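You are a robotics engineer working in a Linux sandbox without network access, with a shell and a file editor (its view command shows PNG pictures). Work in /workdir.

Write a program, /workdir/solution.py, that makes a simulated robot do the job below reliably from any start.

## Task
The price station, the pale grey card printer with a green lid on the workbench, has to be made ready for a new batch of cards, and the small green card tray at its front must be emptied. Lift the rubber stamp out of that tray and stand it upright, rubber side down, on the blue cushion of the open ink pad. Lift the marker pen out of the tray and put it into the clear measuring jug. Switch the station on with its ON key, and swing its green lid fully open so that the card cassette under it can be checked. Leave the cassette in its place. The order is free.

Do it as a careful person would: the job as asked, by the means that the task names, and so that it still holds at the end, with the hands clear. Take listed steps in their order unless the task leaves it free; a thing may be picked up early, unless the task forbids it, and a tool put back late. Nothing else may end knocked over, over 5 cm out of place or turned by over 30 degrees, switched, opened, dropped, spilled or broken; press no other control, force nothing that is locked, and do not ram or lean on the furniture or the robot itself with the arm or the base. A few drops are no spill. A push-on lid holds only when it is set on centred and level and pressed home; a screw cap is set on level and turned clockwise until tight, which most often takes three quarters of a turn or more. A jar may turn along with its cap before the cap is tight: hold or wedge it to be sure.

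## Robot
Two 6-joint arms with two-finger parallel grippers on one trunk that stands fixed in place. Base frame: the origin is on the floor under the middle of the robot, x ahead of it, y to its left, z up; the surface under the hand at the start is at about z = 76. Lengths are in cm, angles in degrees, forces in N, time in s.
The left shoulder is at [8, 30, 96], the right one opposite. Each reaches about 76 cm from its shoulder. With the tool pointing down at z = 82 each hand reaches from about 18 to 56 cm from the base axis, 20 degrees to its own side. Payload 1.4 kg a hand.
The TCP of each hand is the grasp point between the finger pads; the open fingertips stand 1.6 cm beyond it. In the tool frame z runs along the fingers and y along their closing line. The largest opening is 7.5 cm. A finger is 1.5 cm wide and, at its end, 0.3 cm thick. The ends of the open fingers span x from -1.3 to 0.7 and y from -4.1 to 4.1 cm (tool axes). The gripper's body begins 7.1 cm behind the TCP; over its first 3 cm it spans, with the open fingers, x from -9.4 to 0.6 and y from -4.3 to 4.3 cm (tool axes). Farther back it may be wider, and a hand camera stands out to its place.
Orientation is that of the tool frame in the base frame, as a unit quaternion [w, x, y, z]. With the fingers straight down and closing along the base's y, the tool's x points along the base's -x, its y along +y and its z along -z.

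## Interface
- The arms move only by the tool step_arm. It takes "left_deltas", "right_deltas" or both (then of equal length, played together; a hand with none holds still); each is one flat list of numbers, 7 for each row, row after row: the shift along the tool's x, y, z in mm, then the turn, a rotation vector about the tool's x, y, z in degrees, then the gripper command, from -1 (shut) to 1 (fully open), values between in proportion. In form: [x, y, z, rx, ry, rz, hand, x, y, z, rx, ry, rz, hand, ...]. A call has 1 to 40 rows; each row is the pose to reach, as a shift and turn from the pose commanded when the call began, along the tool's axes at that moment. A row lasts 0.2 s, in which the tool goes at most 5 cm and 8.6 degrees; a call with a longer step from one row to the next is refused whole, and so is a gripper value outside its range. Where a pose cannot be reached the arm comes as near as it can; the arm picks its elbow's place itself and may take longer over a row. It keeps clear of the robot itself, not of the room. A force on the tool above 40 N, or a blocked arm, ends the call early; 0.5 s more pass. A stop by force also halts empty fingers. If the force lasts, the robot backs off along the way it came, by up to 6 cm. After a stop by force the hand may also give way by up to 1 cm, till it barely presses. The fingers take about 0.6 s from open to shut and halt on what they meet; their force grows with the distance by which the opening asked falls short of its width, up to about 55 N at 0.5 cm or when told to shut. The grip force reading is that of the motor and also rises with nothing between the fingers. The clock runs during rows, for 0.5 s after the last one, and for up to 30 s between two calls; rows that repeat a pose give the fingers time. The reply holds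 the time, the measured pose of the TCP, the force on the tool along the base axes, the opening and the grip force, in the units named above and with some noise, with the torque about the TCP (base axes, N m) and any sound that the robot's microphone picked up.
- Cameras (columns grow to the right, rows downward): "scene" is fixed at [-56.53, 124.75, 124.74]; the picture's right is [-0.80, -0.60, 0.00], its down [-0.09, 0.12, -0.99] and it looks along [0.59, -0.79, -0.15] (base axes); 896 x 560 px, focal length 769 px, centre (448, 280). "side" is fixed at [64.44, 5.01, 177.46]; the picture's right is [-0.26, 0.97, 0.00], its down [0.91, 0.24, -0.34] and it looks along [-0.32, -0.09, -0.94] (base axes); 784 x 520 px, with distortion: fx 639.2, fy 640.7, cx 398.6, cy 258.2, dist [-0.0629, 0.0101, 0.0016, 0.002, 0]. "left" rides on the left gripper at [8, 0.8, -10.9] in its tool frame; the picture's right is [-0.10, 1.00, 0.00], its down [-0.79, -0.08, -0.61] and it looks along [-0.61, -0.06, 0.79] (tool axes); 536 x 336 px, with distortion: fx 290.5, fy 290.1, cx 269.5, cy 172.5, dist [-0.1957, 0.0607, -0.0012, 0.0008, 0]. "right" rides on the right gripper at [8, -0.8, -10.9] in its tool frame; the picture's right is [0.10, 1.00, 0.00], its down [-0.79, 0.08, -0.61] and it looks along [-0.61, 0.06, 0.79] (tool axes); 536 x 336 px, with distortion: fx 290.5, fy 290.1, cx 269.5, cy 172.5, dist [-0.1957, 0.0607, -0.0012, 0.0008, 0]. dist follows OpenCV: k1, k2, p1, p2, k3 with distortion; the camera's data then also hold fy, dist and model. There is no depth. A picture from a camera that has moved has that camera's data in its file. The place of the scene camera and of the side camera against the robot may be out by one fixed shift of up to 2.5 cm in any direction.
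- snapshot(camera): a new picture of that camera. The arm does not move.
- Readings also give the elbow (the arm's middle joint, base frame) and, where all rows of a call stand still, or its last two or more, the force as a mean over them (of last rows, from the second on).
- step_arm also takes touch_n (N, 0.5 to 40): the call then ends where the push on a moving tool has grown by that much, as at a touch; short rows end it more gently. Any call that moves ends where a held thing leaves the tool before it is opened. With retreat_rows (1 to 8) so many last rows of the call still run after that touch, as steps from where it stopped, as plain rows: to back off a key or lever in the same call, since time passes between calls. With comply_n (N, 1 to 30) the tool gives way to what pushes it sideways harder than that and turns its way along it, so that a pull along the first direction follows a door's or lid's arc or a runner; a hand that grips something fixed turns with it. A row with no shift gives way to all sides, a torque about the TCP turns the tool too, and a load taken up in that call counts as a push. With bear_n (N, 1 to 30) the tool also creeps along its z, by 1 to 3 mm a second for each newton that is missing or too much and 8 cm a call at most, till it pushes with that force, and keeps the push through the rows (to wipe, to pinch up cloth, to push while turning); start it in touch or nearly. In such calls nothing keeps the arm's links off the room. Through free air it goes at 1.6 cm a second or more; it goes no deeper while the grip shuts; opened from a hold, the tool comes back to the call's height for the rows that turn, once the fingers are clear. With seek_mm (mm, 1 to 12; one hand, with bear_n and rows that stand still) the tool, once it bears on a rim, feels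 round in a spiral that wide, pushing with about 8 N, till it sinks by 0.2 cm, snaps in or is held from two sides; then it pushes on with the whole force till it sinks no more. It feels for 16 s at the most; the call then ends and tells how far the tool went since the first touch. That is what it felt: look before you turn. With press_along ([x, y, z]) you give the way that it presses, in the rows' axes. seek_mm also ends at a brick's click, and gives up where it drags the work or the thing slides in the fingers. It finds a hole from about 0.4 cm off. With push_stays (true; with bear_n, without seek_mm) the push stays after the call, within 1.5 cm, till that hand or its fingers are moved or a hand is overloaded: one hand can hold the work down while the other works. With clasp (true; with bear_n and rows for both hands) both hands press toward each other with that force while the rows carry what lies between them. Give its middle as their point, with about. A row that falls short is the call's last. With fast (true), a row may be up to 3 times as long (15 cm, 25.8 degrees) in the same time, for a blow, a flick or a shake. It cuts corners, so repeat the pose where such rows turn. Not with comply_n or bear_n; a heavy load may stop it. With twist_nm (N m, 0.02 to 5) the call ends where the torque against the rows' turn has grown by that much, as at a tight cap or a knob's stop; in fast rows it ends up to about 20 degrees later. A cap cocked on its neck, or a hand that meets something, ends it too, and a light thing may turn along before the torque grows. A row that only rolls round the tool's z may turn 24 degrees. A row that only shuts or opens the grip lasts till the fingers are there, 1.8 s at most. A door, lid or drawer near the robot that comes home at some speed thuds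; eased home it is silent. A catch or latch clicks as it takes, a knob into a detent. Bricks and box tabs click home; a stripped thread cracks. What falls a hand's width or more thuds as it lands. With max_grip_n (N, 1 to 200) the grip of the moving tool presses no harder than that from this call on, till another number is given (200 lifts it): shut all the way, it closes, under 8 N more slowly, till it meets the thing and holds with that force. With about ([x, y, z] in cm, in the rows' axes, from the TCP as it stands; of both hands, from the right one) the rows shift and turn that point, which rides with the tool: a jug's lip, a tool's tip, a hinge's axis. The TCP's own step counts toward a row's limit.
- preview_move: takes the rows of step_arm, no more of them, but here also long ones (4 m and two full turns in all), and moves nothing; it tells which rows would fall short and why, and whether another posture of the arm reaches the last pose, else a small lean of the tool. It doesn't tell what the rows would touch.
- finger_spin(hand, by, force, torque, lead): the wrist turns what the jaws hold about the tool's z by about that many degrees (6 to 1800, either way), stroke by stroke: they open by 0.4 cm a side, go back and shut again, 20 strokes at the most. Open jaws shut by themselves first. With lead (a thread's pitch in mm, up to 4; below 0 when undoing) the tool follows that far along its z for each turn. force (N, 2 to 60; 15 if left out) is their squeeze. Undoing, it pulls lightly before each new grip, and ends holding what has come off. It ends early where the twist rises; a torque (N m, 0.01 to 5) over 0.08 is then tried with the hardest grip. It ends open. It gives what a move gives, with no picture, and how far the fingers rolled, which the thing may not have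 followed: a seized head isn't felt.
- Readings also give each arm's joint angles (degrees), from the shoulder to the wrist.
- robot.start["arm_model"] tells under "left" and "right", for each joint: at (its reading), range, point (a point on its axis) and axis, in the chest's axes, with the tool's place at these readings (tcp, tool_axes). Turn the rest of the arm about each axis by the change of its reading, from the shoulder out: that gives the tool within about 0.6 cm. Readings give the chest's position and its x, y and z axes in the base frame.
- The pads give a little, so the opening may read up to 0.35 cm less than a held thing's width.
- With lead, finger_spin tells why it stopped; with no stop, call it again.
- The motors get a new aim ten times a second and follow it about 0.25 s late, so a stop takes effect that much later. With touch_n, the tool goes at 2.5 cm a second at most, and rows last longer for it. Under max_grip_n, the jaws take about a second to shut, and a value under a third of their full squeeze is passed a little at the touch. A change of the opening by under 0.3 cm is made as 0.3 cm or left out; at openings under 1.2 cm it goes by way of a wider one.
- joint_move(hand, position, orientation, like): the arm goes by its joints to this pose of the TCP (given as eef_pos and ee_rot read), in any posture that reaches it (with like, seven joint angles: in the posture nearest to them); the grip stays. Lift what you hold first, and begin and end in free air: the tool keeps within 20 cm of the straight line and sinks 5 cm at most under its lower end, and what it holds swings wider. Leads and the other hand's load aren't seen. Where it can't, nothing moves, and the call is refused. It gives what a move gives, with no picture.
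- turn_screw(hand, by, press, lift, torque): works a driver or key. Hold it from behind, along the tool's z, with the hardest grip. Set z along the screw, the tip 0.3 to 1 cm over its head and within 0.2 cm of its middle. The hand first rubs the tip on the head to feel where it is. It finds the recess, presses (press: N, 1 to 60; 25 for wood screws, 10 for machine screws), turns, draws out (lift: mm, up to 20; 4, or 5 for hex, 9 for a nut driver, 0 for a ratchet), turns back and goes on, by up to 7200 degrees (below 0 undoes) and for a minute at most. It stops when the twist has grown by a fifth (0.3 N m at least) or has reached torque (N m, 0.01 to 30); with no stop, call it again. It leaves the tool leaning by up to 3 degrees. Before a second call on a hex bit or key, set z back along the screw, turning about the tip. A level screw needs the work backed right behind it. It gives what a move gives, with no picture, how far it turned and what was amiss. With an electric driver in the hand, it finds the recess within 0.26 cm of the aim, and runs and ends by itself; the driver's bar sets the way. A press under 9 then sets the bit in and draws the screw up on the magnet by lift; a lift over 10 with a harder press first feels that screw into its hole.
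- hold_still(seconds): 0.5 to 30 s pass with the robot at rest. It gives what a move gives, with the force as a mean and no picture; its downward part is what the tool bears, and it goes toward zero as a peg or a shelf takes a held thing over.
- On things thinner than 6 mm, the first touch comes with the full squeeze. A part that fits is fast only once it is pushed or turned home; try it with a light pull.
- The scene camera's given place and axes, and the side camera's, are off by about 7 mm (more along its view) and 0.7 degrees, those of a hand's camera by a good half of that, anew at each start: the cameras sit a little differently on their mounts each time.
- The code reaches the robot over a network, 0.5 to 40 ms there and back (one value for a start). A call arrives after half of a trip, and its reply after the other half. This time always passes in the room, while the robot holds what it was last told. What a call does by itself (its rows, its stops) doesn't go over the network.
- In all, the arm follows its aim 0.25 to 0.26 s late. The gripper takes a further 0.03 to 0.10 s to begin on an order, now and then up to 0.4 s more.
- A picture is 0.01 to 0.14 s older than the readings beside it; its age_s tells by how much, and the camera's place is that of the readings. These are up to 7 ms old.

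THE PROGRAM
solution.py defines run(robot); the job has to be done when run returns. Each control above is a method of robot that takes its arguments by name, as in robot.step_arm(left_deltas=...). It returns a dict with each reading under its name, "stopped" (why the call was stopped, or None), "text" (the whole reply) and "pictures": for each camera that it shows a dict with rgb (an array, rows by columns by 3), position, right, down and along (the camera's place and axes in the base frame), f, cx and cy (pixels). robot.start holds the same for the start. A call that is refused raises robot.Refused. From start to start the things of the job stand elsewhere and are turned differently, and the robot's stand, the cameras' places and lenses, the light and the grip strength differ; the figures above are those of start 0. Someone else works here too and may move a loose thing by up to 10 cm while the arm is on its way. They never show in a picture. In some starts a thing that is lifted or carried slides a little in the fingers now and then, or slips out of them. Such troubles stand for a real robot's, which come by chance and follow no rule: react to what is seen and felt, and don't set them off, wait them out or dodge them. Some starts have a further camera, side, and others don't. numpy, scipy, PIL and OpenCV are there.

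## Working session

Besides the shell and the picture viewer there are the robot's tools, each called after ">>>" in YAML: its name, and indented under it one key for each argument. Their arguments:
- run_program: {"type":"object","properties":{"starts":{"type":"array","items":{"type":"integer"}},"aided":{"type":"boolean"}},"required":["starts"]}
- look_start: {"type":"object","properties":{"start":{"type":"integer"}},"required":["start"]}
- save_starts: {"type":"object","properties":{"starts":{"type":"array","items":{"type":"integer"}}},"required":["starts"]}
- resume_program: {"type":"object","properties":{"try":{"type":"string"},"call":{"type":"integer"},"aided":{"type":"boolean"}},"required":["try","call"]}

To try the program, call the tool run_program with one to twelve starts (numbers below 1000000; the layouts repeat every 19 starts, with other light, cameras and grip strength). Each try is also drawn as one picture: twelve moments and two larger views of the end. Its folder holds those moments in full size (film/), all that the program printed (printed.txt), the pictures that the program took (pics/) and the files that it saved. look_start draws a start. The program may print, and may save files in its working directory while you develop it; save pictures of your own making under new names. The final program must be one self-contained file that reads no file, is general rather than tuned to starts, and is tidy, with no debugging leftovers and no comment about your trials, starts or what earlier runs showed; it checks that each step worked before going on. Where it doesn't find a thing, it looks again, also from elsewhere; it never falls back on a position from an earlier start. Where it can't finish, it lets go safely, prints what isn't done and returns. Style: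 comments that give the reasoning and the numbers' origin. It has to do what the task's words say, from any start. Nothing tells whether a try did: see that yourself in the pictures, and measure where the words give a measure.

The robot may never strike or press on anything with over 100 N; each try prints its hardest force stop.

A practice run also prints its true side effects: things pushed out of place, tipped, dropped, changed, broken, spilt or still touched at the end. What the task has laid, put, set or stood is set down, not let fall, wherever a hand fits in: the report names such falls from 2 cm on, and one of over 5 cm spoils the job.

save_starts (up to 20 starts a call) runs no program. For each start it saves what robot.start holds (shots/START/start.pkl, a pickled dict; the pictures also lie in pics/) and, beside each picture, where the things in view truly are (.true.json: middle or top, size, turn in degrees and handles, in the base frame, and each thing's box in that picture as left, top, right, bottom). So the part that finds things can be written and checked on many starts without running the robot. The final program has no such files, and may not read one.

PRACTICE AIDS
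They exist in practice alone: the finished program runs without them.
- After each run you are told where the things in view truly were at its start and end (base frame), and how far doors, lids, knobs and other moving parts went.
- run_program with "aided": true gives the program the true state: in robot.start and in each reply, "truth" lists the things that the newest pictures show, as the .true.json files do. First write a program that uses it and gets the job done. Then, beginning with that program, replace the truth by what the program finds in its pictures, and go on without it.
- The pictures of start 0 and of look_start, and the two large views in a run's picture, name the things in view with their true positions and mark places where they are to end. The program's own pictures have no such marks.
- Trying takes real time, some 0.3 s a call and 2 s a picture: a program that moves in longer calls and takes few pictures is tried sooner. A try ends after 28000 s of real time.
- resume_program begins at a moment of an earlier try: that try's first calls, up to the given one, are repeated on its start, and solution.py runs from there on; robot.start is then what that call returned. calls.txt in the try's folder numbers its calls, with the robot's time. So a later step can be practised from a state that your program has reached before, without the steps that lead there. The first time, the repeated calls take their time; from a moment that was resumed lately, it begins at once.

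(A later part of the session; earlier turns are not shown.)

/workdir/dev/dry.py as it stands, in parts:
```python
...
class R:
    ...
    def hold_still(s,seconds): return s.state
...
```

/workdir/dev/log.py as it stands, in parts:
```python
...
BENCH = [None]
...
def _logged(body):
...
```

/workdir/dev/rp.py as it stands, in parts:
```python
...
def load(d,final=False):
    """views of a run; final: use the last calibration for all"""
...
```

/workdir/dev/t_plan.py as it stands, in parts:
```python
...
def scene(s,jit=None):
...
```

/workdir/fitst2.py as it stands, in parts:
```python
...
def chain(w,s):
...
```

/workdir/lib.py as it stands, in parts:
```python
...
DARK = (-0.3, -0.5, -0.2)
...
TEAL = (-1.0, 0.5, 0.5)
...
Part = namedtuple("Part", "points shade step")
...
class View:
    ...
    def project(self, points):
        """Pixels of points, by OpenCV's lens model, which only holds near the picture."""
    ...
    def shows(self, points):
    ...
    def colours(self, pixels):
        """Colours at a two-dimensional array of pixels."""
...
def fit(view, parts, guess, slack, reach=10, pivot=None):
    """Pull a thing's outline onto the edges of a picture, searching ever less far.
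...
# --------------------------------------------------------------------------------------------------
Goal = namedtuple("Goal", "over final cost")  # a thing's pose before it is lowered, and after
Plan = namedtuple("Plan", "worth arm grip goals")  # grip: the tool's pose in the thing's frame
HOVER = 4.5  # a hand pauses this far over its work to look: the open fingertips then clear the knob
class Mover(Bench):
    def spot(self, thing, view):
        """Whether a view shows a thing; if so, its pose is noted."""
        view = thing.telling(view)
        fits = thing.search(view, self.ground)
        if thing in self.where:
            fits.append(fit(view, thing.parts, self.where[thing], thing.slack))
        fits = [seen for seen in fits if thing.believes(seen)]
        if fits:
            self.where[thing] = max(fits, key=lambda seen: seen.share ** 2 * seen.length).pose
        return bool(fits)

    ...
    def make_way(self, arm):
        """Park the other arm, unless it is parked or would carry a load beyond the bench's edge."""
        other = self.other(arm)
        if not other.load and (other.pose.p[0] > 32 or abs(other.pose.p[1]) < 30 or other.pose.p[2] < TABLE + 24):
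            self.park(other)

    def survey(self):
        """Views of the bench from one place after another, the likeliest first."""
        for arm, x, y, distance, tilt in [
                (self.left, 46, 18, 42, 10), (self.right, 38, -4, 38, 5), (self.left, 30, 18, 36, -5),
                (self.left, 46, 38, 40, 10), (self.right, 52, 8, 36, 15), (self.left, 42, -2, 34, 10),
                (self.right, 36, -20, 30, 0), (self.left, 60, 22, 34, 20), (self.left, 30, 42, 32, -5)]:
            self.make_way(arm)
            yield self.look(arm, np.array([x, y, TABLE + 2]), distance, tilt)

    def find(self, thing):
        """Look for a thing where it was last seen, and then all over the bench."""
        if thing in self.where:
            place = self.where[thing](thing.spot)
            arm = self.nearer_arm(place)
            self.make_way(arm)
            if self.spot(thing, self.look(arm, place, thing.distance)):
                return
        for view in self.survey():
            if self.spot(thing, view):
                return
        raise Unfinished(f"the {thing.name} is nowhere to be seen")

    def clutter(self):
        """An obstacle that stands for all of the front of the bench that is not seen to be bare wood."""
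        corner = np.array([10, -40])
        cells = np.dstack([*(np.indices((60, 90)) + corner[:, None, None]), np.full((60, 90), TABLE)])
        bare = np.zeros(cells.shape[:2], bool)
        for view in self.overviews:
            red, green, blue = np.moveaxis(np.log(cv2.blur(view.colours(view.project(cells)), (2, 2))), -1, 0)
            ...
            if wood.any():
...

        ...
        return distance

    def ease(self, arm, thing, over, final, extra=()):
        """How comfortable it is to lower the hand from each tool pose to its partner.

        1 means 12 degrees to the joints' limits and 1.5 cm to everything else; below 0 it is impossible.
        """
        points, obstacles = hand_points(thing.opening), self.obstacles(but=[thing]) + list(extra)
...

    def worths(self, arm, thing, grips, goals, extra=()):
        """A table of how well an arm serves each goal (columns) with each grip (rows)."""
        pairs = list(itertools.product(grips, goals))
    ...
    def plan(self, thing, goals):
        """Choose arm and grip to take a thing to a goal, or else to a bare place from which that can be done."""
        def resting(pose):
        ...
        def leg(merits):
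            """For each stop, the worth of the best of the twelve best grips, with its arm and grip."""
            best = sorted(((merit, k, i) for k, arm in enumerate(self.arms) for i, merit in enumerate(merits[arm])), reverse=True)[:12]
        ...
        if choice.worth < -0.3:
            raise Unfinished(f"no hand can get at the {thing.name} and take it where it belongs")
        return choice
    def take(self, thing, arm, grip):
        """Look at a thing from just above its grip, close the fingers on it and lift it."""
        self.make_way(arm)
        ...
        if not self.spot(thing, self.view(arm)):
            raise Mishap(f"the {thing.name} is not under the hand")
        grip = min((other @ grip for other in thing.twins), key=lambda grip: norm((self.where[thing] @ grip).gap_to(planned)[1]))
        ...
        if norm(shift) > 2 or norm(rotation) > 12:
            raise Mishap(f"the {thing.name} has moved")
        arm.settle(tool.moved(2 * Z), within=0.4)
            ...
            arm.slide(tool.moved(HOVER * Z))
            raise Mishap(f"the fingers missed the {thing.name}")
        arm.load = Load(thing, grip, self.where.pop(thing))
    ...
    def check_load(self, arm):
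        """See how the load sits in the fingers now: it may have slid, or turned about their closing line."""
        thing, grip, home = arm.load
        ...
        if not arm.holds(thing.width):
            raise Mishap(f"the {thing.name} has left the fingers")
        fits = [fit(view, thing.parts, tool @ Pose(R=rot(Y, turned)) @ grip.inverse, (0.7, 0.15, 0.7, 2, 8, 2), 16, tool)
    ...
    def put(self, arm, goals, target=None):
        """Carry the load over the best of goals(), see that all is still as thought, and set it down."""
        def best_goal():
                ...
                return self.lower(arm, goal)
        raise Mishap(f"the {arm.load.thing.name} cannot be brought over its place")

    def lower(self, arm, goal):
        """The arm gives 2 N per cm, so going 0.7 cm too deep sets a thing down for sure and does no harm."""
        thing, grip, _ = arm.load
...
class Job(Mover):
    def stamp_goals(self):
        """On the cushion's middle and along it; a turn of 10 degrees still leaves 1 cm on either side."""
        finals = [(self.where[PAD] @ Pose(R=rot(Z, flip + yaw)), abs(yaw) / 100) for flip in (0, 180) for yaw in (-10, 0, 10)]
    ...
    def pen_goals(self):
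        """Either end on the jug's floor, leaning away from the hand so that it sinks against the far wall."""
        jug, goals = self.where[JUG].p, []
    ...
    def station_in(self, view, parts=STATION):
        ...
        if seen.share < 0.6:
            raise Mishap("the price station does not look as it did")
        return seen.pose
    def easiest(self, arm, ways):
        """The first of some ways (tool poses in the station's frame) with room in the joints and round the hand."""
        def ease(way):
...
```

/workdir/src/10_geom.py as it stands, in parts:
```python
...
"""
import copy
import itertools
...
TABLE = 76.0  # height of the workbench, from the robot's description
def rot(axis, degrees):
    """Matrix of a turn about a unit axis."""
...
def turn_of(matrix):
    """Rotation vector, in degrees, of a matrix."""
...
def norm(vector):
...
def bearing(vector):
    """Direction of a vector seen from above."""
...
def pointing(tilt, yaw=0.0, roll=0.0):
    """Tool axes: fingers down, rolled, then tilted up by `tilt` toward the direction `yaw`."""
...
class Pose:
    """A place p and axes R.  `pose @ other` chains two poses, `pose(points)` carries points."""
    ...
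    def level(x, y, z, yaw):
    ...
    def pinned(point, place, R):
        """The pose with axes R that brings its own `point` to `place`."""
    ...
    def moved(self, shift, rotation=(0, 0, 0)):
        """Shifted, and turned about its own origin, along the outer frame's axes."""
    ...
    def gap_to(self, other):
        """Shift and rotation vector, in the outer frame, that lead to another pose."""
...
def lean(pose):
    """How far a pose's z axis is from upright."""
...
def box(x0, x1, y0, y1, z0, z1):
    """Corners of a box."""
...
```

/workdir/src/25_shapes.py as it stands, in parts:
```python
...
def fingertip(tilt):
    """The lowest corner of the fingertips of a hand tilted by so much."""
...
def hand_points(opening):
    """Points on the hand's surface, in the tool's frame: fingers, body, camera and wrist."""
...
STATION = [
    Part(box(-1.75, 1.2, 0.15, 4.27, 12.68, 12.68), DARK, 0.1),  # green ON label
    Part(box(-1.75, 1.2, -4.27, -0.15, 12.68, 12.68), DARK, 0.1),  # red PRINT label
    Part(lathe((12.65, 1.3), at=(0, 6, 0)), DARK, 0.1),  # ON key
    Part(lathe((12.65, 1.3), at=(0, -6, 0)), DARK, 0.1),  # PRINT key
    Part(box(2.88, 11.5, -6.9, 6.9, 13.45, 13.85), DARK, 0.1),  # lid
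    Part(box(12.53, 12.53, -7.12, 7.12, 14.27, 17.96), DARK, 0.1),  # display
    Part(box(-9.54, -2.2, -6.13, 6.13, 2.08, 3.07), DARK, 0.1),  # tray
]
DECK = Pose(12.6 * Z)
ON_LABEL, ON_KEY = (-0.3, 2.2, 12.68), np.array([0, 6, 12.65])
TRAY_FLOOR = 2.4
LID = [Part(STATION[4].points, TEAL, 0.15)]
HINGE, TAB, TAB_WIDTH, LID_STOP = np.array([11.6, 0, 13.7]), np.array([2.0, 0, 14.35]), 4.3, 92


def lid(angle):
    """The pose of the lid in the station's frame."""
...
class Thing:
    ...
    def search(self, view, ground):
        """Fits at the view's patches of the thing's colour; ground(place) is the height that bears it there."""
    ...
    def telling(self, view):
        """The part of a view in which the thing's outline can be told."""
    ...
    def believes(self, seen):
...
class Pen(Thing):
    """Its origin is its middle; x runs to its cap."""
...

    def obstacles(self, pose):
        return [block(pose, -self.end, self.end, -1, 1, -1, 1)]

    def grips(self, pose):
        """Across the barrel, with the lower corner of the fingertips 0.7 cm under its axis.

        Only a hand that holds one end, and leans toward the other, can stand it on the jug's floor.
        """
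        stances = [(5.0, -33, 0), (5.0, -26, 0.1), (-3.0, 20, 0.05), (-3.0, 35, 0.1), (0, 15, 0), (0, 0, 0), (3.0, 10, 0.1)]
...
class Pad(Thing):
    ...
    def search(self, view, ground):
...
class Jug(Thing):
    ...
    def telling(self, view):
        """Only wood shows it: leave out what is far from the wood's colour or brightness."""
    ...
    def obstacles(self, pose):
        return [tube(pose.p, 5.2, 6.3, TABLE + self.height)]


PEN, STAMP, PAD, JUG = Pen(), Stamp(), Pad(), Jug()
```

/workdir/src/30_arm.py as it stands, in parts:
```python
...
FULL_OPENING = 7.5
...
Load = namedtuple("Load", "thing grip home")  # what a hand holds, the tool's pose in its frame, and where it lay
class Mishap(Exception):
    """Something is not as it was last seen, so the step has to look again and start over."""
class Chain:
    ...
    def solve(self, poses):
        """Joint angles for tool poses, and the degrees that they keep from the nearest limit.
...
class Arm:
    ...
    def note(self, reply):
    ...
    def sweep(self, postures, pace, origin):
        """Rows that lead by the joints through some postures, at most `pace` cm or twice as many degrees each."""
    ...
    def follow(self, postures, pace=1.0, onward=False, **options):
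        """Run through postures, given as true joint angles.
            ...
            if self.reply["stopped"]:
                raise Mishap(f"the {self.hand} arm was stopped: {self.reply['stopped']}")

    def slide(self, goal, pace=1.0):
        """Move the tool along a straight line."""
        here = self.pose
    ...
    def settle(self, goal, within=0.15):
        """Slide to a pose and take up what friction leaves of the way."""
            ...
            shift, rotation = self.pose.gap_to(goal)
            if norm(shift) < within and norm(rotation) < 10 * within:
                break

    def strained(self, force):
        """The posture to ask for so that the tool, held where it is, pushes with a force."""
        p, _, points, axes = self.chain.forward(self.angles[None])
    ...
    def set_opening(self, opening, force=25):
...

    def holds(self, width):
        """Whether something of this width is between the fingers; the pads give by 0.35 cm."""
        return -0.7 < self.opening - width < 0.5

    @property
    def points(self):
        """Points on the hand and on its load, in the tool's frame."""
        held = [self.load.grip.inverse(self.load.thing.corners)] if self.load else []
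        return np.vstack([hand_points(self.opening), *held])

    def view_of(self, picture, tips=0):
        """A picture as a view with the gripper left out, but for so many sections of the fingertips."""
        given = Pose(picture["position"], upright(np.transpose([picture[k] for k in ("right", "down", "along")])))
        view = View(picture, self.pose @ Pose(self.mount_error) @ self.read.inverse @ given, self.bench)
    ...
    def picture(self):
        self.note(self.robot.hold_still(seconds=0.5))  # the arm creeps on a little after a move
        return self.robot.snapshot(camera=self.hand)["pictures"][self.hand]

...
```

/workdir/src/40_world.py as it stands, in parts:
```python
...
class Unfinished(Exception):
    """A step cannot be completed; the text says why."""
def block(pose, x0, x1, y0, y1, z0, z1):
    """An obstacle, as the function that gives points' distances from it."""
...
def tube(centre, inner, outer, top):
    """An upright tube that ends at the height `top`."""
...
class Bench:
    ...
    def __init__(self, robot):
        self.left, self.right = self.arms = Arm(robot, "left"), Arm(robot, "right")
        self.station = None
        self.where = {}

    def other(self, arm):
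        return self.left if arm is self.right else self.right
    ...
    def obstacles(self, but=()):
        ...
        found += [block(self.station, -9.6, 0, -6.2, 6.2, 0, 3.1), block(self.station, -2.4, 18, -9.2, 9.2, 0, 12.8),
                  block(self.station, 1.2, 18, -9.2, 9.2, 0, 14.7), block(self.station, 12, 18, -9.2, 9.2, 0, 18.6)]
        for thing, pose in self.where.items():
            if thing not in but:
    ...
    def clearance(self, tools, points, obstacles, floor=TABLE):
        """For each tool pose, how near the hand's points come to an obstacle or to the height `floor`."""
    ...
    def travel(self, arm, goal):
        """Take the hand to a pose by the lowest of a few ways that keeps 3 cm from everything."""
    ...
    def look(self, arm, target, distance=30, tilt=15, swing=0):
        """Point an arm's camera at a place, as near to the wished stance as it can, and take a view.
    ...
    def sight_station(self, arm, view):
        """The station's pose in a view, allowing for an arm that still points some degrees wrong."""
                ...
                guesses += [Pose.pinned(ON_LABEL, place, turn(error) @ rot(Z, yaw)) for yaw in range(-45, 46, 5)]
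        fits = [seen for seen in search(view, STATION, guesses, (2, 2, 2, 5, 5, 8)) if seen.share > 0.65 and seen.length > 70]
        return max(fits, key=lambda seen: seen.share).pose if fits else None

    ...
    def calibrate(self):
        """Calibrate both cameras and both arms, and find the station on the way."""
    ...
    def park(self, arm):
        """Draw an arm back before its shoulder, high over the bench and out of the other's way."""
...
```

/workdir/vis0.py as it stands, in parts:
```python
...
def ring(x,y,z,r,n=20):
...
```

```bash
cd /workdir && cp -r src dev/src_ctx3
python3 - <<'E'
import re
def sub(f,a,b,count=1):
    s=open(f).read(); assert a in s,(f,a); open(f,'w').write(s.replace(a,b,count))

f='src/25_shapes.py'
sub(f,'''    Part(box(2.88, 11.5, -6.9, 6.9, 13.45, 13.85), DARK, 0.1),  # lid
    Part(box(12.53, 12.53, -7.12, 7.12, 14.27, 17.96), DARK, 0.1),  # display
    Part(box(-9.54, -2.2, -6.13, 6.13, 2.08, 3.07), DARK, 0.1),  # tray
]
''','''    Part(box(-9.54, -2.2, -6.13, 6.13, 2.08, 3.07), DARK, 0.1),  # tray
    Part(box(2.88, 11.5, -6.9, 6.9, 13.45, 13.85), DARK, 0.1),  # lid
    Part(box(12.53, 12.53, -7.12, 7.12, 14.27, 17.96), DARK, 0.1),  # display
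]
FRONT = STATION[:5]  # what looks the same when the lid is up
''')
sub(f,'''TRAY_FLOOR = 2.4
LID = [Part(STATION[4].points, TEAL, 0.15)]
HINGE, TAB, TAB_WIDTH, LID_STOP = np.array([11.6, 0, 13.7]), np.array([2.0, 0, 14.35]), 4.3, 92
''','''TRAY, TRAY_FLOOR = (-7, 0, 4), 2.4
SCREEN = np.stack(np.meshgrid(12.53, np.linspace(-6, 6, 80), np.linspace(14.7, 17.5, 20)), -1)[:, 0]
LID = [Part(STATION[5].points, TEAL, 0.15)]
HINGE, LID_STOP = np.array([11.6, 0, 13.7]), 92
''')
sub(f,'''    def obstacles(self, pose):
        return [block(pose, -5.6, 5.6, -3.7, 3.7, -self.top, 0.2)]
''','''    def obstacles(self, pose):
        return [block(pose, -5.6, 5.6, -3.7, 3.7, -self.top, 0.2)]

    @staticmethod
    def has(stamp):
        """Whether a stamp, posed in the pad's frame, stands with all its rubber on the cushion."""
        return lean(stamp) < 10 and (abs(stamp(box(-2.9, 2.9, -1.3, 1.3, 0, 0))) < (4.95, 3.08, 1)).all()
''')
sub(f,'''        return [tube(pose.p, 5.2, 6.3, TABLE + self.height)]
''','''        return [tube(pose.p, 5.2, 6.3, TABLE + self.height)]

    def handle(self, pose):
        """The clear handle cannot be seen well, so this is the whole ring that it may be in."""
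        return tube(pose.p, 6, 10.2, TABLE + self.height - 1)

    def pens(self, pose):
        """Poses in which a pen leans on the wall, whose inside is 4.8 cm from the axis there, less its radius."""
        return [Pose.pinned(-upper * Pen.end * X, pose(rot(Z, heading) @ (-back, 0, self.floor + 0.4)),
                            rot(Z, heading) @ rot(Y, np.degrees(np.arcsin((back + 4.8) / (2 * Pen.end))) - 90) @ rot(Z, 90 - 90 * upper))
                for heading in range(0, 360, 15) for back in (0, 2, 4) for upper in (1, -1)]

    def has(self, pen):
        """Whether a pen, posed in the jug's frame, is inside; one lying on the bench is less steep."""
        return norm(pen.p[:2]) < 4.5 and pen.p[2] < 9 and abs(pen.R[2, 0]) > 0.5
''')

f='src/30_arm.py'
sub(f,'''                raise Mishap(f"the {self.hand} arm was stopped: {self.reply['stopped']}")
''','''                raise Mishap(f"the {self.hand} arm was stopped: {self.reply['stopped']}")
            if "out of reach" in self.reply["text"]:
                break  # the call ended short, so the next one's steps would start from the wrong pose
''')
sub(f,'''            if norm(shift) < within and norm(rotation) < 10 * within:
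                break
''','''            if norm(shift) < within and norm(rotation) < 10 * within:
                return
        if norm(shift) > 1:
            raise Mishap(f"the {self.hand} hand stays {norm(shift):.1f} cm short of its aim")
''')
sub(f,'''    def holds(self, width):
        """Whether something of this width is between the fingers; the pads give by 0.35 cm."""
        return -0.7 < self.opening - width < 0.5
''','''    def holds(self, width):
        """Whether something of this width is between the fingers; the pads give by 0.35 cm."""
        return -0.7 < self.opening - width < 0.5

    @property
    def emptied(self):
        """Whether the fingers have shut on nothing: the thinnest part of a load is 1.2 cm thick."""
        return self.opening < 0.6

    def wait(self):
        """The arm and the fingers creep on a little after a move."""
        self.note(self.robot.hold_still(seconds=0.5))
''')
sub(f,'''        self.note(self.robot.hold_still(seconds=0.5))  # the arm creeps on a little after a move
        return''','''        self.wait()
        return''')

f='src/40_world.py'
sub(f,'''        self.station = None
        self.where = {}
''','''        self.station = None
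        self.lid_angle = 0
        self.where = {}
''')
sub(f,'''                  block(self.station, 1.2, 18, -9.2, 9.2, 0, 14.7), block(self.station, 12, 18, -9.2, 9.2, 0, 18.6)]
''','''                  block(self.station, 1.2, 18, -9.2, 9.2, 0, 14.7), block(self.station, 12, 18, -9.2, 9.2, 0, 18.6),
                  block(self.station @ lid(self.lid_angle), 1.2, 11.6, -7, 7, 13.4, 14.7)]
''')
sub(f,'''        fits = [seen for seen in search(view, STATION, guesses, (2, 2, 2, 5, 5, 8)) if seen.share > 0.65 and seen.length > 70]
''','''        parts, length = (FRONT, 40) if self.lid_angle else (STATION, 70)  # half of the whole outline
        fits = [seen for seen in search(view, parts, guesses, (2, 2, 2, 5, 5, 8)) if seen.share > 0.65 and seen.length > length]
''')
E
cat > src/50_job.py <<'E'


# --------------------------------------------------------------------------------------------------
# Finding and moving the loose things
# --------------------------------------------------------------------------------------------------
Goal = namedtuple("Goal", "over final cost")  # a thing's pose before it is lowered, and after
Plan = namedtuple("Plan", "worth arm grip stop")  # grip: the tool's pose in the thing's frame; stop: a Goal on the way
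HOVER = 4.5  # a hand pauses this far over its work to look: the open fingertips then clear the knob


def resting(pose):
    return Goal(pose.moved(HOVER * Z), pose, 0)


class Mover(Bench):

    def __init__(self, robot):
        super().__init__(robot)
        self.hints = {}  # where to look first for a thing whose pose is not known

    def spot(self, thing, view):
        """Whether a view shows a thing; if so, its pose is noted."""
        view = thing.telling(view)
        fits = thing.search(view, self.ground)
        if thing in self.where:
            fits.append(fit(view, thing.parts, self.where[thing], thing.slack))
        if thing is PEN and JUG in self.where and view.shows(self.where[JUG](JUG.spot)):
            fits += search(view, PEN.parts, JUG.pens(self.where[JUG]), (1, 1, 0.5, 8, 8, 8))
        fits = [seen for seen in fits if thing.believes(seen)]
        if fits:
            self.where[thing] = max(fits, key=lambda seen: seen.share ** 2 * seen.length).pose
        return bool(fits)

    def nearer_arm(self, place):
        return min(self.arms, key=lambda arm: norm(place - arm.chain.points[0]))

    def make_way(self, arm):
        """Park the other arm, unless it is parked or would carry a load beyond the bench's edge."""
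        other = self.other(arm)
        if not other.load and (other.pose.p[0] > 32 or abs(other.pose.p[1]) < 30 or other.pose.p[2] < TABLE + 24):
            self.park(other)

    def views_of(self, place, stances):
        """Views of a place from the nearer hand that is free."""
        arm = self.nearer_arm(place)
        arm = self.other(arm) if arm.load else arm
        self.make_way(arm)
        for stance in stances:
            yield self.look(arm, place, *stance)

    def survey(self):
        """Views of the bench from one place after another, the likeliest first."""
        for x, y, distance, tilt in [(46, 18, 42, 10), (38, -4, 38, 5), (30, 18, 36, -5), (46, 38, 40, 10), (52, -1, 36, 15),
                                     (42, 2, 34, 10), (36, -20, 30, 0), (60, 22, 34, 20), (30, 42, 32, -5), (50, -28, 32, 10)]:
            yield from self.views_of(np.array([x, y, TABLE + 2]), [(distance, tilt)])

    def find(self, thing):
        """Look for a thing where it should be, and then all over the bench.  Gives the view that shows it."""
        place = self.where[thing](thing.spot) if thing in self.where else self.hints.get(thing)
        close = [] if place is None else self.views_of(place, [(thing.distance, 15, 0), (thing.distance + 8, 5, 25)])
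        for view in itertools.chain(close, self.survey()):
            if self.spot(thing, view):
                return view
        raise Unfinished(f"the {thing.name} is nowhere to be seen")

    def clutter(self):
        """An obstacle that stands for all of the front of the bench that is not seen to be bare wood."""
        corner = np.array([10, -40])
        cells = np.dstack([*(np.indices((60, 90)) + corner[:, None, None]), np.full((60, 90), TABLE)])
        bare = np.zeros(cells.shape[:2], bool)
        for view in itertools.islice(self.survey(), 1, 3):
            red, green, blue = np.moveaxis(np.log(cv2.blur(view.colours(view.project(cells)), (2, 2))), -1, 0)
            wood = view.shows(cells) & (abs(red - blue) < 0.15) & (abs(red - green) < 0.1)
            if wood.any():
                bare |= wood & (abs(green - np.median(green[wood])) < 0.6)
        # Closing the small gaps overlooks the stains and knots in the wood.
        bare = cv2.morphologyEx(bare.astype(np.uint8), cv2.MORPH_CLOSE, np.ones((3, 3)))
        room = cv2.distanceTransform(np.pad(bare[1:-1, 1:-1], 1), cv2.DIST_L2, 5)

        def distance(points):
            i, j = np.moveaxis((points[..., :2] - corner).round().astype(int).clip(0, (59, 89)), -1, 0)
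            return np.hypot(room[i, j], (points[..., 2] - TABLE - 3).clip(0))  # flat things, up to a sponge's height
        return distance

    def near_handle(self, tools, points):
        """From 0 for tool poses 1.5 cm clear of where the jug's handle may be, to 1 for those in its ring."""
        handle = [JUG.handle(self.where[JUG])] if JUG in self.where else []
        return (1 - self.clearance(tools, points, handle, floor=0) / 1.5).clip(0, 1)

    def ease(self, arm, thing, over, final, extra=()):
        """How comfortable it is to lower the hand from each tool pose to its partner.

        1 means 12 degrees to the joints' limits and 1.5 cm to everything else; below 0 it is impossible.
        """
        points, obstacles = hand_points(thing.opening), self.obstacles(but=[thing]) + list(extra)
        ease = np.min([self.clearance(tools, points, obstacles, floor=0) for tools in (over, final)], 0) / 1.5
        body = points[points[:, 2] < -3]  # the fingertips are meant to come near the bench
        ease = np.minimum(ease, self.clearance(final, body, [], floor=TABLE) / 1.2).clip(max=1)
        for tools in (final, over):
            hopeful = np.flatnonzero(ease > 0)
            if len(hopeful):
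                ease[hopeful] = np.minimum(ease[hopeful], arm.chain.solve([tools[i] for i in hopeful])[1] / 12)
        return ease - 0.5 * self.near_handle(final, points)

    def worths(self, arm, thing, grips, goals, extra=()):
        """A table of how well an arm serves each goal (columns) with each grip (rows)."""
        pairs = list(itertools.product(grips, goals))
        ease = self.ease(arm, thing, [goal.over @ grip for grip, goal in pairs],
                         [goal.final @ grip for grip, goal in pairs], extra)
        return ease.reshape(len(grips), len(goals)) - [goal.cost for goal in goals]

    def plan(self, thing, goals):
        """Choose arm and grip to take a thing to a goal, or else to a bare place from which that can be done."""
        pose = self.where[thing]
        grips, costs = zip(*thing.grips(pose))
        take = {arm: self.worths(arm, thing, grips, [resting(pose)])[:, 0] - costs for arm in self.arms}
        give = {arm: self.worths(arm, thing, grips, goals).max(1) - costs for arm in self.arms}
        plans = [Plan(min(take[arm][i], give[arm][i]), arm, grip, None) for arm in self.arms for i, grip in enumerate(grips)]
        direct = max(plans, key=lambda plan: plan.worth)
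        if direct.worth > 0.4:
            return direct

        clutter = self.clutter()
        rest = min(thing.rests, key=lambda rest: abs(lean(rest) - lean(pose)))
        places = [Pose.level(x, y, TABLE, yaw) @ rest
                  for x in range(22, 50, 3) for y in range(-24, 40, 3) for yaw in thing.turns[::3]]
        room = self.clearance(places, thing.corners, self.obstacles(but=[thing]) + [clutter], floor=0) / 4
        stops = [resting(places[i]) for i in np.argsort(-room, kind="stable")[:max(50, (room > 0.6).sum())]]
        room = np.sort(room)[::-1][:len(stops)].clip(max=1)

        def leg(merits):
            """For each stop, the worth of the best of the twelve best grips, with its arm and grip."""
            best = sorted(((merit, k, i) for k, arm in enumerate(self.arms) for i, merit in enumerate(merits[arm])), reverse=True)[:12]
            best = [entry for entry in best if entry[0] > min(0, best[0][0] - 0.01)]
            table = [np.minimum(merit, self.worths(self.arms[k], thing, [grips[i]], stops, [clutter])[0]) for merit, k, i in best]
            return np.max(table, 0), [(self.arms[best[row][1]], grips[best[row][2]]) for row in np.argmax(table, 0)]

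        (first, holds), (second, _) = leg(take), leg(give)
        detour = np.array([norm(stop.final.p - pose.p) for stop in stops])
        worth = np.min([first, second, room], 0) + 0.1 * (first + second + room) / 3 - detour / 500
        best = worth.argmax()
        relay = Plan(worth[best] - 0.1, *holds[best], stops[best])
        choice = max(direct, relay, key=lambda plan: plan.worth)
        if choice.worth < -0.3:
            raise Unfinished(f"no hand can get at the {thing.name} and take it where it belongs")
        return choice

    def take(self, thing, arm, grip):
        """Look at a thing from just above its grip, close the fingers on it and lift it."""
        self.make_way(arm)
        arm.set_opening(thing.opening)
        planned = self.where[thing] @ grip
        self.travel(arm, planned.moved(HOVER * Z))
        if not self.spot(thing, self.view(arm)):
            raise Mishap(f"the {thing.name} is not under the hand")
        grip = min((other @ grip for other in thing.twins), key=lambda grip: norm((self.where[thing] @ grip).gap_to(planned)[1]))
        tool = self.where[thing] @ grip
        shift, rotation = planned.gap_to(tool)
        if norm(shift) > 2 or norm(rotation) > 12:
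            raise Mishap(f"the {thing.name} has moved")
        arm.settle(tool.moved(2 * Z), within=0.4)
        arm.settle(tool)
        arm.set_opening(0)
        if not arm.holds(thing.width):
            arm.set_opening(thing.opening)
            arm.slide(tool.moved(HOVER * Z))
            raise Mishap(f"the fingers missed the {thing.name}")
        arm.load = Load(thing, grip, self.where.pop(thing))
        arm.slide(tool.moved(HOVER * Z))

    def check_load(self, arm):
        """See how the load sits in the fingers now: it may have slid, or turned about their closing line."""
        thing, grip, home = arm.load
        view, tool = arm.view(), arm.pose
        if arm.emptied:
            raise Mishap(f"the {thing.name} has left the fingers")
        fits = [fit(view, thing.parts, tool @ Pose(R=rot(Y, turned)) @ grip.inverse, (0.7, 0.15, 0.7, 2, 8, 2), 16, tool)
                for turned in (0, -15, 15, -30, 30)]
        seen = max(fits, key=lambda seen: seen.share ** 2 * seen.length)
        if seen.share > 0.5:
            arm.load = Load(thing, seen.pose.inverse @ tool, home)

    def put(self, arm, goals, target=None):
        """Carry the load over the best of goals(), see that all is still as thought, and set it down."""
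        def best_goal():
            options = goals()
            worths = self.worths(arm, arm.load.thing, [arm.load.grip], options)[0]
            if target and worths.max() < -0.5:
                raise Mishap(f"the {target.name} is out of reach with the {arm.load.thing.name} held like this")
            return options[worths.argmax()]

        goal = best_goal()
        for _ in range(4):
            self.travel(arm, goal.over @ arm.load.grip)
            if target and not self.spot(target, self.view(arm)):
                self.find(target)
                self.make_way(arm)
            self.check_load(arm)
            goal = best_goal()
            shift, rotation = arm.pose.gap_to(goal.over @ arm.load.grip)
            if norm(shift) < 3 and norm(rotation) < 25:
                return self.lower(arm, goal)
        raise Mishap(f"the {arm.load.thing.name} cannot be brought over its place")

    def lower(self, arm, goal):
        """The arm gives 2 N per cm, so going 0.7 cm too deep sets a thing down for sure and does no harm."""
        thing, grip, _ = arm.load
        over, final = goal.over @ grip, goal.final @ grip
        arm.settle(over, within=0.4)
        arm.settle(final.moved(Z), within=0.2)
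        arm.slide(final.moved(-0.7 * Z), pace=0.5)
        arm.set_opening(thing.opening)
        arm.load, self.where[thing] = None, goal.final
        arm.slide(final.moved(2 * Z))
        arm.slide(over.moved(2 * Z))

    def carry(self, thing, target, goals):
        """One lift of a thing: to its target, or to a place from which the next lift gets it there."""
        plan = self.plan(thing, goals())
        self.take(thing, plan.arm, plan.grip)
        if plan.stop:
            self.put(plan.arm, lambda: [plan.stop])
        else:
            self.put(plan.arm, goals, target)

    def arrived(self, thing, target):
        """Find a thing and its target anew, in one view if it shows both, and tell whether it is in place."""
        if not self.spot(target, self.find(thing)):
            self.find(target)
        return target.has(self.where[target].inverse @ self.where[thing])

    def free_hands(self):
        """After a mishap, a load goes back to where it lay; one that is gone is sought under the hand."""
        for arm in self.arms:
            if arm.load:
                arm.wait()
                thing, grip, home = arm.load
                if arm.emptied:
                    arm.load, self.hints[thing] = None, np.array([*(arm.pose @ grip.inverse).p[:2], TABLE + 2])
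                else:
                    self.put(arm, lambda: [resting(home)])
E
cat > src/60_steps.py <<'E'


# --------------------------------------------------------------------------------------------------
# The job
# --------------------------------------------------------------------------------------------------
class Job(Mover):

    def __init__(self, robot):
        super().__init__(robot)
        self.presses = 0

    def stamp_goals(self):
        """On the cushion's middle and along it; a turn of 10 degrees still leaves 1 cm on either side."""
        finals = [(self.where[PAD] @ Pose(R=rot(Z, flip + yaw)), abs(yaw) / 100) for flip in (0, 180) for yaw in (-10, 0, 10)]
        return [Goal(final.moved(3 * Z), final, cost) for final, cost in finals]

    def pen_goals(self):
        """Either end on the jug's floor, leaning away from the hand so that it sinks against the far wall."""
        jug, goals = self.where[JUG].p, []
        headings = {15 * round(bearing(jug - arm.chain.points[0]) / 15) + turned for arm in self.arms for turned in range(-30, 31, 15)}
        for heading, upper, (slant, gap, cost) in itertools.product(
                headings, (1, -1), [(20, 0, 0), (12, 0, 0.05), (4, 0, 0.1), (-5, 1, 0.4), (-12, 2, 0.55)]):
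            def standing(slant, foot):
                R = rot(Z, heading) @ rot(Y, slant - 90) @ rot(Z, 90 - 90 * upper)
                return Pose.pinned(-upper * PEN.end * X, jug + rot(Z, heading) @ foot, R)

            # The foot is set back so that the hand, 11.5 cm up the pen, is 1.5 cm past the jug's axis.
            back = np.clip(1.5 - 11.5 * np.sin(np.radians(slant)), -2.4, 2.4)
            final = standing(slant, (back, 0, JUG.floor + PEN.radius * np.sin(np.radians(abs(slant))) + gap))
            goals.append(Goal(standing(slant - 15, (0, 0, JUG.height + 2.5)), final, cost))
        return goals

    # ---------------------------------------------------------------------------------- the station
    @property
    def operator(self):
        """The arm that works the station."""
        return self.nearer_arm(self.station.p)

    def note_station(self, view):
        """Take the station's pose from a close view, which cancels what is left of the arm's errors."""
        parts = FRONT if self.lid_angle else STATION
        seen = fit(view, parts, self.station, (0.7, 0.7, 0.7, 1, 1, 1.5), pivot=self.station @ DECK)
        pose = seen.pose if seen.share > 0.7 else self.sight_station(self.operator, view)
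        if pose is None:
            raise Mishap("the price station does not look as it did")
        self.station = Pose(pose(DECK.p) - DECK.p, rot(Z, pose.yaw))

    def easiest(self, ways):
        """The first of some ways (tool poses in the station's frame) with room in the joints and round the hand."""
        points = hand_points(4.5)
        things = [obstacle for thing, pose in self.where.items() for obstacle in thing.obstacles(pose)]

        def ease(way):
            tools = [self.station @ tool for tool in way]
            joints, room = self.operator.chain.solve(tools)[1], self.clearance(tools, points, things)
            return min(joints.min() / 15, room.min() / 2, 1) - 0.5 * self.near_handle(tools, points).max()
        return max(ways, key=ease)

    def over_key(self):
        """Bring the shut fingers over the ON key; gives their pose on it, in the station's frame."""
        keys = [Pose.pinned(fingertip(tilt), ON_KEY, pointing(tilt, yaw)) for tilt in (25, 35, 45) for yaw in (10, 25, -10)]
        key, over = self.easiest([(key, key.moved(3 * Z)) for key in keys])
        self.make_way(self.operator)
        if not self.operator.emptied:
            self.operator.set_opening(0)
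        self.travel(self.operator, self.station @ over)
        return key

    def switched_on(self):
        """The dark display shows bright cyan letters when the station is on."""
        self.over_key()
        view = self.view(self.operator)
        self.note_station(view)
        screen = self.station(SCREEN)
        red, _, blue = view.colours(view.project(screen))[view.shows(screen)].T
        return ((blue > 4 * np.median(blue)) & (blue > 1.5 * red)).mean() > 0.02

    def press_key(self):
        """The key toggles, and a bounce counts twice.  So touch it gently, then press and let go briskly."""
        arm, key = self.operator, self.station @ self.over_key()
        force = min(9 + 3 * (self.presses // 2), 18)  # the arm counts as blocked from about 20 N on
        self.presses += 1
        arm.settle(key.moved(2.5 * Z), within=0.3)
        touching, clear = arm.chain.solve([key, key.moved(3 * Z)])[0]
        pressing = touching + arm.strained(-force * Z) - arm.angles
        arm.follow(arm.sweep([touching], 0.3, arm.angles)[1:] + [pressing, pressing, touching, clear], pace=3)

    def lid_is_open(self):
        """Fit the lid's outline about its hinge; that is good to about 4 degrees."""
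        for view in self.views_of(self.station((5, 0, 15)), [(30, 25, 0), (28, 10, 25)]):
            self.note_station(view)
            fits = [fit(view, LID, self.station @ lid(angle), (0.2, 0.2, 0.2, 0.3, 6, 0.3), pivot=self.station @ Pose(HINGE))
                    for angle in range(0, 97, 8)]
            seen = max(fits, key=lambda seen: seen.share ** 2 * seen.length)
            if seen.share > 0.55:
                return turn_of(self.station.R.T @ seen.pose.R)[1] > LID_STOP - 5
        return False

    def raise_lid(self):
        """Prise the lid off its catch by opening the fingers under its tab, then push it round to its stop.

        A pull that frees the catch would drag the station along; the fingers' force stays within it.
        """
        def at(place, R):
            return Pose.pinned((0.07, 0, 1.6), np.array(place), R)  # the middle of the shut fingertips

        def way(R):
            """Over the labels, on them, and then under the lid, 1 cm behind its edge, as it swings."""
            return [at((-1.5, 0, 15), R), at((0, 0, 13.1), R),
                    *(at(lid(angle)((3.9, 0, 13.2)), R) for angle in (20, 35, 50, 65, 80, LID_STOP))]

        arm = self.operator
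        over, on_deck, *swing = self.easiest([way(pointing(tilt, yaw, roll)) for tilt in (70, 62)
                                              for yaw in (0, 10, -10) for roll in (90, -90)])
        self.make_way(arm)
        arm.set_opening(0)
        self.travel(arm, self.station @ over)
        self.note_station(self.view(arm))
        station, self.lid_angle = self.station, LID_STOP
        try:
            arm.settle(station @ on_deck)
            arm.slide(station @ on_deck.moved(-1.1 * Z), pace=0.5)  # aiming under the deck keeps them down on it
            ahead = 2.4 - (station.inverse @ arm.pose)((0.07, 0, 1.6))[0]  # under the tab, short of the lid's rim
            arm.slide(arm.pose.moved(ahead * station.R @ X), pace=0.5)
            upward = arm.pose.R[:, 1] * np.sign(arm.pose.R[2, 1])
            for opening in (1.5, 3, 4.5):  # the hand rises by half of that, so the lower finger stays on the deck
                arm.grip = 2 * opening / FULL_OPENING - 1
                arm.follow(arm.chain.solve([arm.pose.moved(0.75 * upward)])[0], max_grip_n=200)
            arm.set_opening(0)
            # Each slide starts from where the hand is, so a repeat takes up the hinge's drag.  The last two aim
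            # 3 degrees past the stop, which adds 1 N each: far from the 10 N at which the station slides.
            past = at(lid(LID_STOP + 3)((3.9, 0, 13.2)), over.R)
            for tool in [*swing, swing[-1], swing[-1], past, past]:
                arm.slide(station @ tool)
        finally:
            arm.slide(arm.pose.moved(-9 * station.R @ X))

    # ---------------------------------------------------------------------------------- the whole
    def achieve(self, done, act, tries):
        """Act until a look shows that a step is done."""
        for left in range(tries, -1, -1):
            try:
                self.free_hands()
                if done():
                    return
                if left:
                    act()
            except Mishap as trouble:
                print(f"Looking again: {trouble}.")
        raise Unfinished(f"{tries} tries did not bring it about")

    def work(self):
        """Do the steps, and give those that are not done, each with its reason."""
        pen = ("put the pen into the jug", lambda: self.arrived(PEN, JUG), lambda: self.carry(PEN, JUG, self.pen_goals), 8)
        stamp = ("stand the stamp on the ink pad", lambda: self.arrived(STAMP, PAD), lambda: self.carry(STAMP, PAD, self.stamp_goals), 8)
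        key = ("switch the station on", self.switched_on, self.press_key, 10)
        cover = ("open the lid", self.lid_is_open, self.raise_lid, 4)
        self.calibrate()
        self.hints = {PEN: self.station(TRAY), STAMP: self.station(TRAY)}
        for thing in (STAMP, PAD):  # they are in the way of the pen
            with contextlib.suppress(Unfinished):
                self.find(thing)
        undone = {}
        # The key comes before the lid, which hides the display.  The loose things get a second look at the end.
        for name, *step in (pen, stamp, key, cover, pen, stamp):
            try:
                self.achieve(*step)
                undone.pop(name, None)
            except Unfinished as reason:
                undone[name] = reason
        return undone

    def leave(self):
        """Set down what is still held, and draw both hands back."""
        with contextlib.suppress(Unfinished):
            self.achieve(lambda: True, None, 2)
        for arm in self.arms:
            with contextlib.suppress(Mishap):
                self.park(arm)


def run(robot):
    job = Job(robot)
    try:
        undone = job.work()
    except (Mishap, Unfinished, robot.Refused) as reason:
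        undone = {"do the job": reason}
    job.leave()
    for name, reason in undone.items():
        print(f"Not done: could not {name}, because {reason}.")
    if not undone:
        print("Done: the pen is in the jug, the stamp is on the ink pad, the station is on and its lid is open.")
E
sed -i 's/^import copy$/import contextlib\nimport copy/' src/10_geom.py
cat > dev/trace.py <<'E'

# ---- development tracing
def _wrap(cls, name, after):
    f = getattr(cls, name)
    def g(s, *a, **k):
        r = f(s, *a, **k); after(s, r, *a, **k); return r
    setattr(cls, name, g)
def _n(s): return s.left.robot.n
def _f(a): return ' '.join('%.1f' % x for x in a)
VERB = []
def _note(*a): VERB.append(' '.join(map(str, a)))
_wrap(Mover, 'spot', lambda s, r, t, v: _note(_n(s), 'spot', t.name, 'v%d' % getattr(v, 'index', -1), r, r and _f([*s.where[t].p, s.where[t].yaw, lean(s.where[t])])))
_wrap(Mover, 'plan', lambda s, r, t, g: _note(_n(s), 'plan', t.name, '%.2f' % r.worth, r.arm.hand, _f(r.grip.p), r.stop and _f([*r.stop.final.p, r.stop.final.yaw])))
_wrap(Mover, 'take', lambda s, r, t, arm, g: _note(_n(s), 'took', t.name, arm.opening))
_wrap(Mover, 'check_load', lambda s, r, arm: _note(_n(s), 'load', _f(arm.load.grip.p), _f(turn_of(arm.load.grip.R)), arm.opening))
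_wrap(Mover, 'lower', lambda s, r, arm, g: _note(_n(s), 'lowered', _f(g.final.p), g.cost))
_wrap(Mover, 'arrived', lambda s, r, t, g: _note(_n(s), 'arrived', t.name, r, _f((s.where[g].inverse @ s.where[t]).p)))
_wrap(Job, 'note_station', lambda s, r, v: _note(_n(s), 'station v%d' % v.index, _f([*s.station.p, s.station.yaw])))
_wrap(Job, 'switched_on', lambda s, r: _note(_n(s), 'on', r, s.presses))
_wrap(Job, 'lid_is_open', lambda s, r: _note(_n(s), 'lid', r))
_wrap(Job, 'raise_lid', lambda s, r: _note(_n(s), 'raised'))
_wrap(Bench, 'calibrate', lambda s, r: _note(_n(s), 'calibrated', _f([*s.station.p, s.station.yaw]), _f(s.left.errors), '|', _f(s.right.errors)))
_print = print
def print(*a, **k): _note(*a); _print(*a, **k)
_run = run
def _body(robot):
    try: _run(robot)
    finally: open('trace.txt', 'w').write('\n'.join(VERB) + '\n'); _print('presses', BENCH[0].presses)
run = _logged(_body)
E
./build.sh dev/log.py dev/trace.py && cd dev && cat > t_lidik.py <<'E'
from t_plan import *
for s in range(19):
    b=scene(s); del b.where[PEN]; del b.where[STAMP]
    def at(place, R): return Pose.pinned((0.07, 0, 1.6), np.array(place), R)
    def way(R): return [at((-1.5, 0, 15), R), at((0, 0, 13.1), R),*(at(lid(angle)((3.9, 0, 13.2)), R) for angle in (20, 35, 50, 65, 80, LID_STOP))]
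    out=[]
    for tilt in (70,62):
      for yaw in (0,10,-10):
        for roll in (90,-90):
            T=[b.station@t for t in way(pointing(tilt,yaw,roll))]
            out.append('%3.0f/%2.0f'%(b.operator.chain.solve(T)[1].min(), min(9,b.clearance(T,hand_points(4.5),[JUG.handle(b.where[JUG])]).min())))
    print(s,b.station.p[:2],' '.join(out))
E
python3 t_lidik.py
```

```text
0 [ 55.2 -12. ]  38/ 8  19/ 9  33/ 9  25/ 9  43/ 6  13/ 7  41/ 8  17/ 9  35/ 9  24/ 9  47/ 6   8/ 7
1 [55.2 -7. ]  40/ 9  16/ 9  35/ 9  22/ 9  39/ 9   9/ 9  44/ 9  13/ 9  37/ 9  20/ 9  40/ 9   3/ 9
2 [ 55.2 -12. ]  38/ 9  19/ 9  33/ 9  25/ 9  43/ 9  13/ 9  41/ 9  17/ 9  35/ 9  24/ 9  47/ 9   8/ 9
3 [ 55.2 -12. ]  38/ 9  19/ 9  33/ 9  25/ 9  43/ 9  13/ 9  41/ 9  17/ 9  35/ 9  24/ 9  47/ 9   8/ 9
4 [55.2 -7. ]  40/ 9  16/ 9  35/ 9  22/ 9  39/ 9   9/ 9  44/ 9  13/ 9  37/ 9  20/ 9  40/ 9   3/ 9
5 [ 60.2 -17. ]  35/ 9  23/ 9  30/ 9  28/ 9  40/ 9  18/ 9  37/ 9  22/ 9  31/ 9  29/ 9  44/ 9  14/ 9
6 [ 55.2 -17. ]  33/ 5  23/ 5  28/ 7  25/ 8  40/ 4  16/ 3  38/ 5  21/ 6  32/ 7  28/ 8  46/ 4  13/ 4
7 [ 55.2 -12. ]  38/ 9  19/ 9  33/ 9  25/ 9  43/ 9  13/ 9  41/ 9  17/ 9  35/ 9  24/ 9  47/ 9   8/ 9
8 [ 60.2 -12. ]  37/ 9  21/ 9  32/ 9  26/ 9  43/ 9  14/ 9  40/ 9  18/ 9  34/ 9  25/ 9  28/ 9  10/ 9
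9 [ 55.2 -17. ]  34/ 9  23/ 9  28/ 9  25/ 9  40/ 7  16/ 7  38/ 9  21/ 9  32/ 9  28/ 9  46/ 8  13/ 8
10 [ 55.2 -17. ]  33/ 9  23/ 9  28/ 9  25/ 9  40/ 9  16/ 9  38/ 9  21/ 9  32/ 9  28/ 9  46/ 9  13/ 9
11 [ 50.2 -17. ]  23/ 6  13/ 7  18/ 8  13/ 9  30/ 4  15/ 5  29/ 6  19/ 8  23/ 8  19/ 9  36/ 4  11/ 6
12 [ 55.2 -12. ]  38/ 7  19/ 8  33/ 9  25/ 9  43/ 5  13/ 6  41/ 7  17/ 9  35/ 9  24/ 9  47/ 5   8/ 7
13 [ 60.2 -17. ]  35/ 9  23/ 9  30/ 9  28/ 9  40/ 9  18/ 9  37/ 9  22/ 9  31/ 9  29/ 9  44/ 9  14/ 9
14 [ 55.2 -17. ]  33/ 9  23/ 9  28/ 9  25/ 9  40/ 9  16/ 9  38/ 9  21/ 9  32/ 9  28/ 9  46/ 9  13/ 9
15 [ 55.2 -12. ]  38/ 7  19/ 8  33/ 9  25/ 9  43/ 5  13/ 6  41/ 7  17/ 9  35/ 9  24/ 9  47/ 5   8/ 6
16 [ 55.2 -12. ]  38/ 9  19/ 9  33/ 9  25/ 9  43/ 9  13/ 9  41/ 9  17/ 9  35/ 9  24/ 9  47/ 9   8/ 9
17 [55.2 -7. ]  40/ 1  16/ 1  35/ 3  22/ 3  39/-0   9/ 1  44/ 1  13/ 3  37/ 3  20/ 4  40/-0   3/ 3
18 [ 50.2 -17. ]  23/ 5  13/ 6  18/ 7  13/ 8  30/ 2  15/ 5  28/ 5  19/ 7  23/ 7  19/ 9  36/ 3  11/ 6
```

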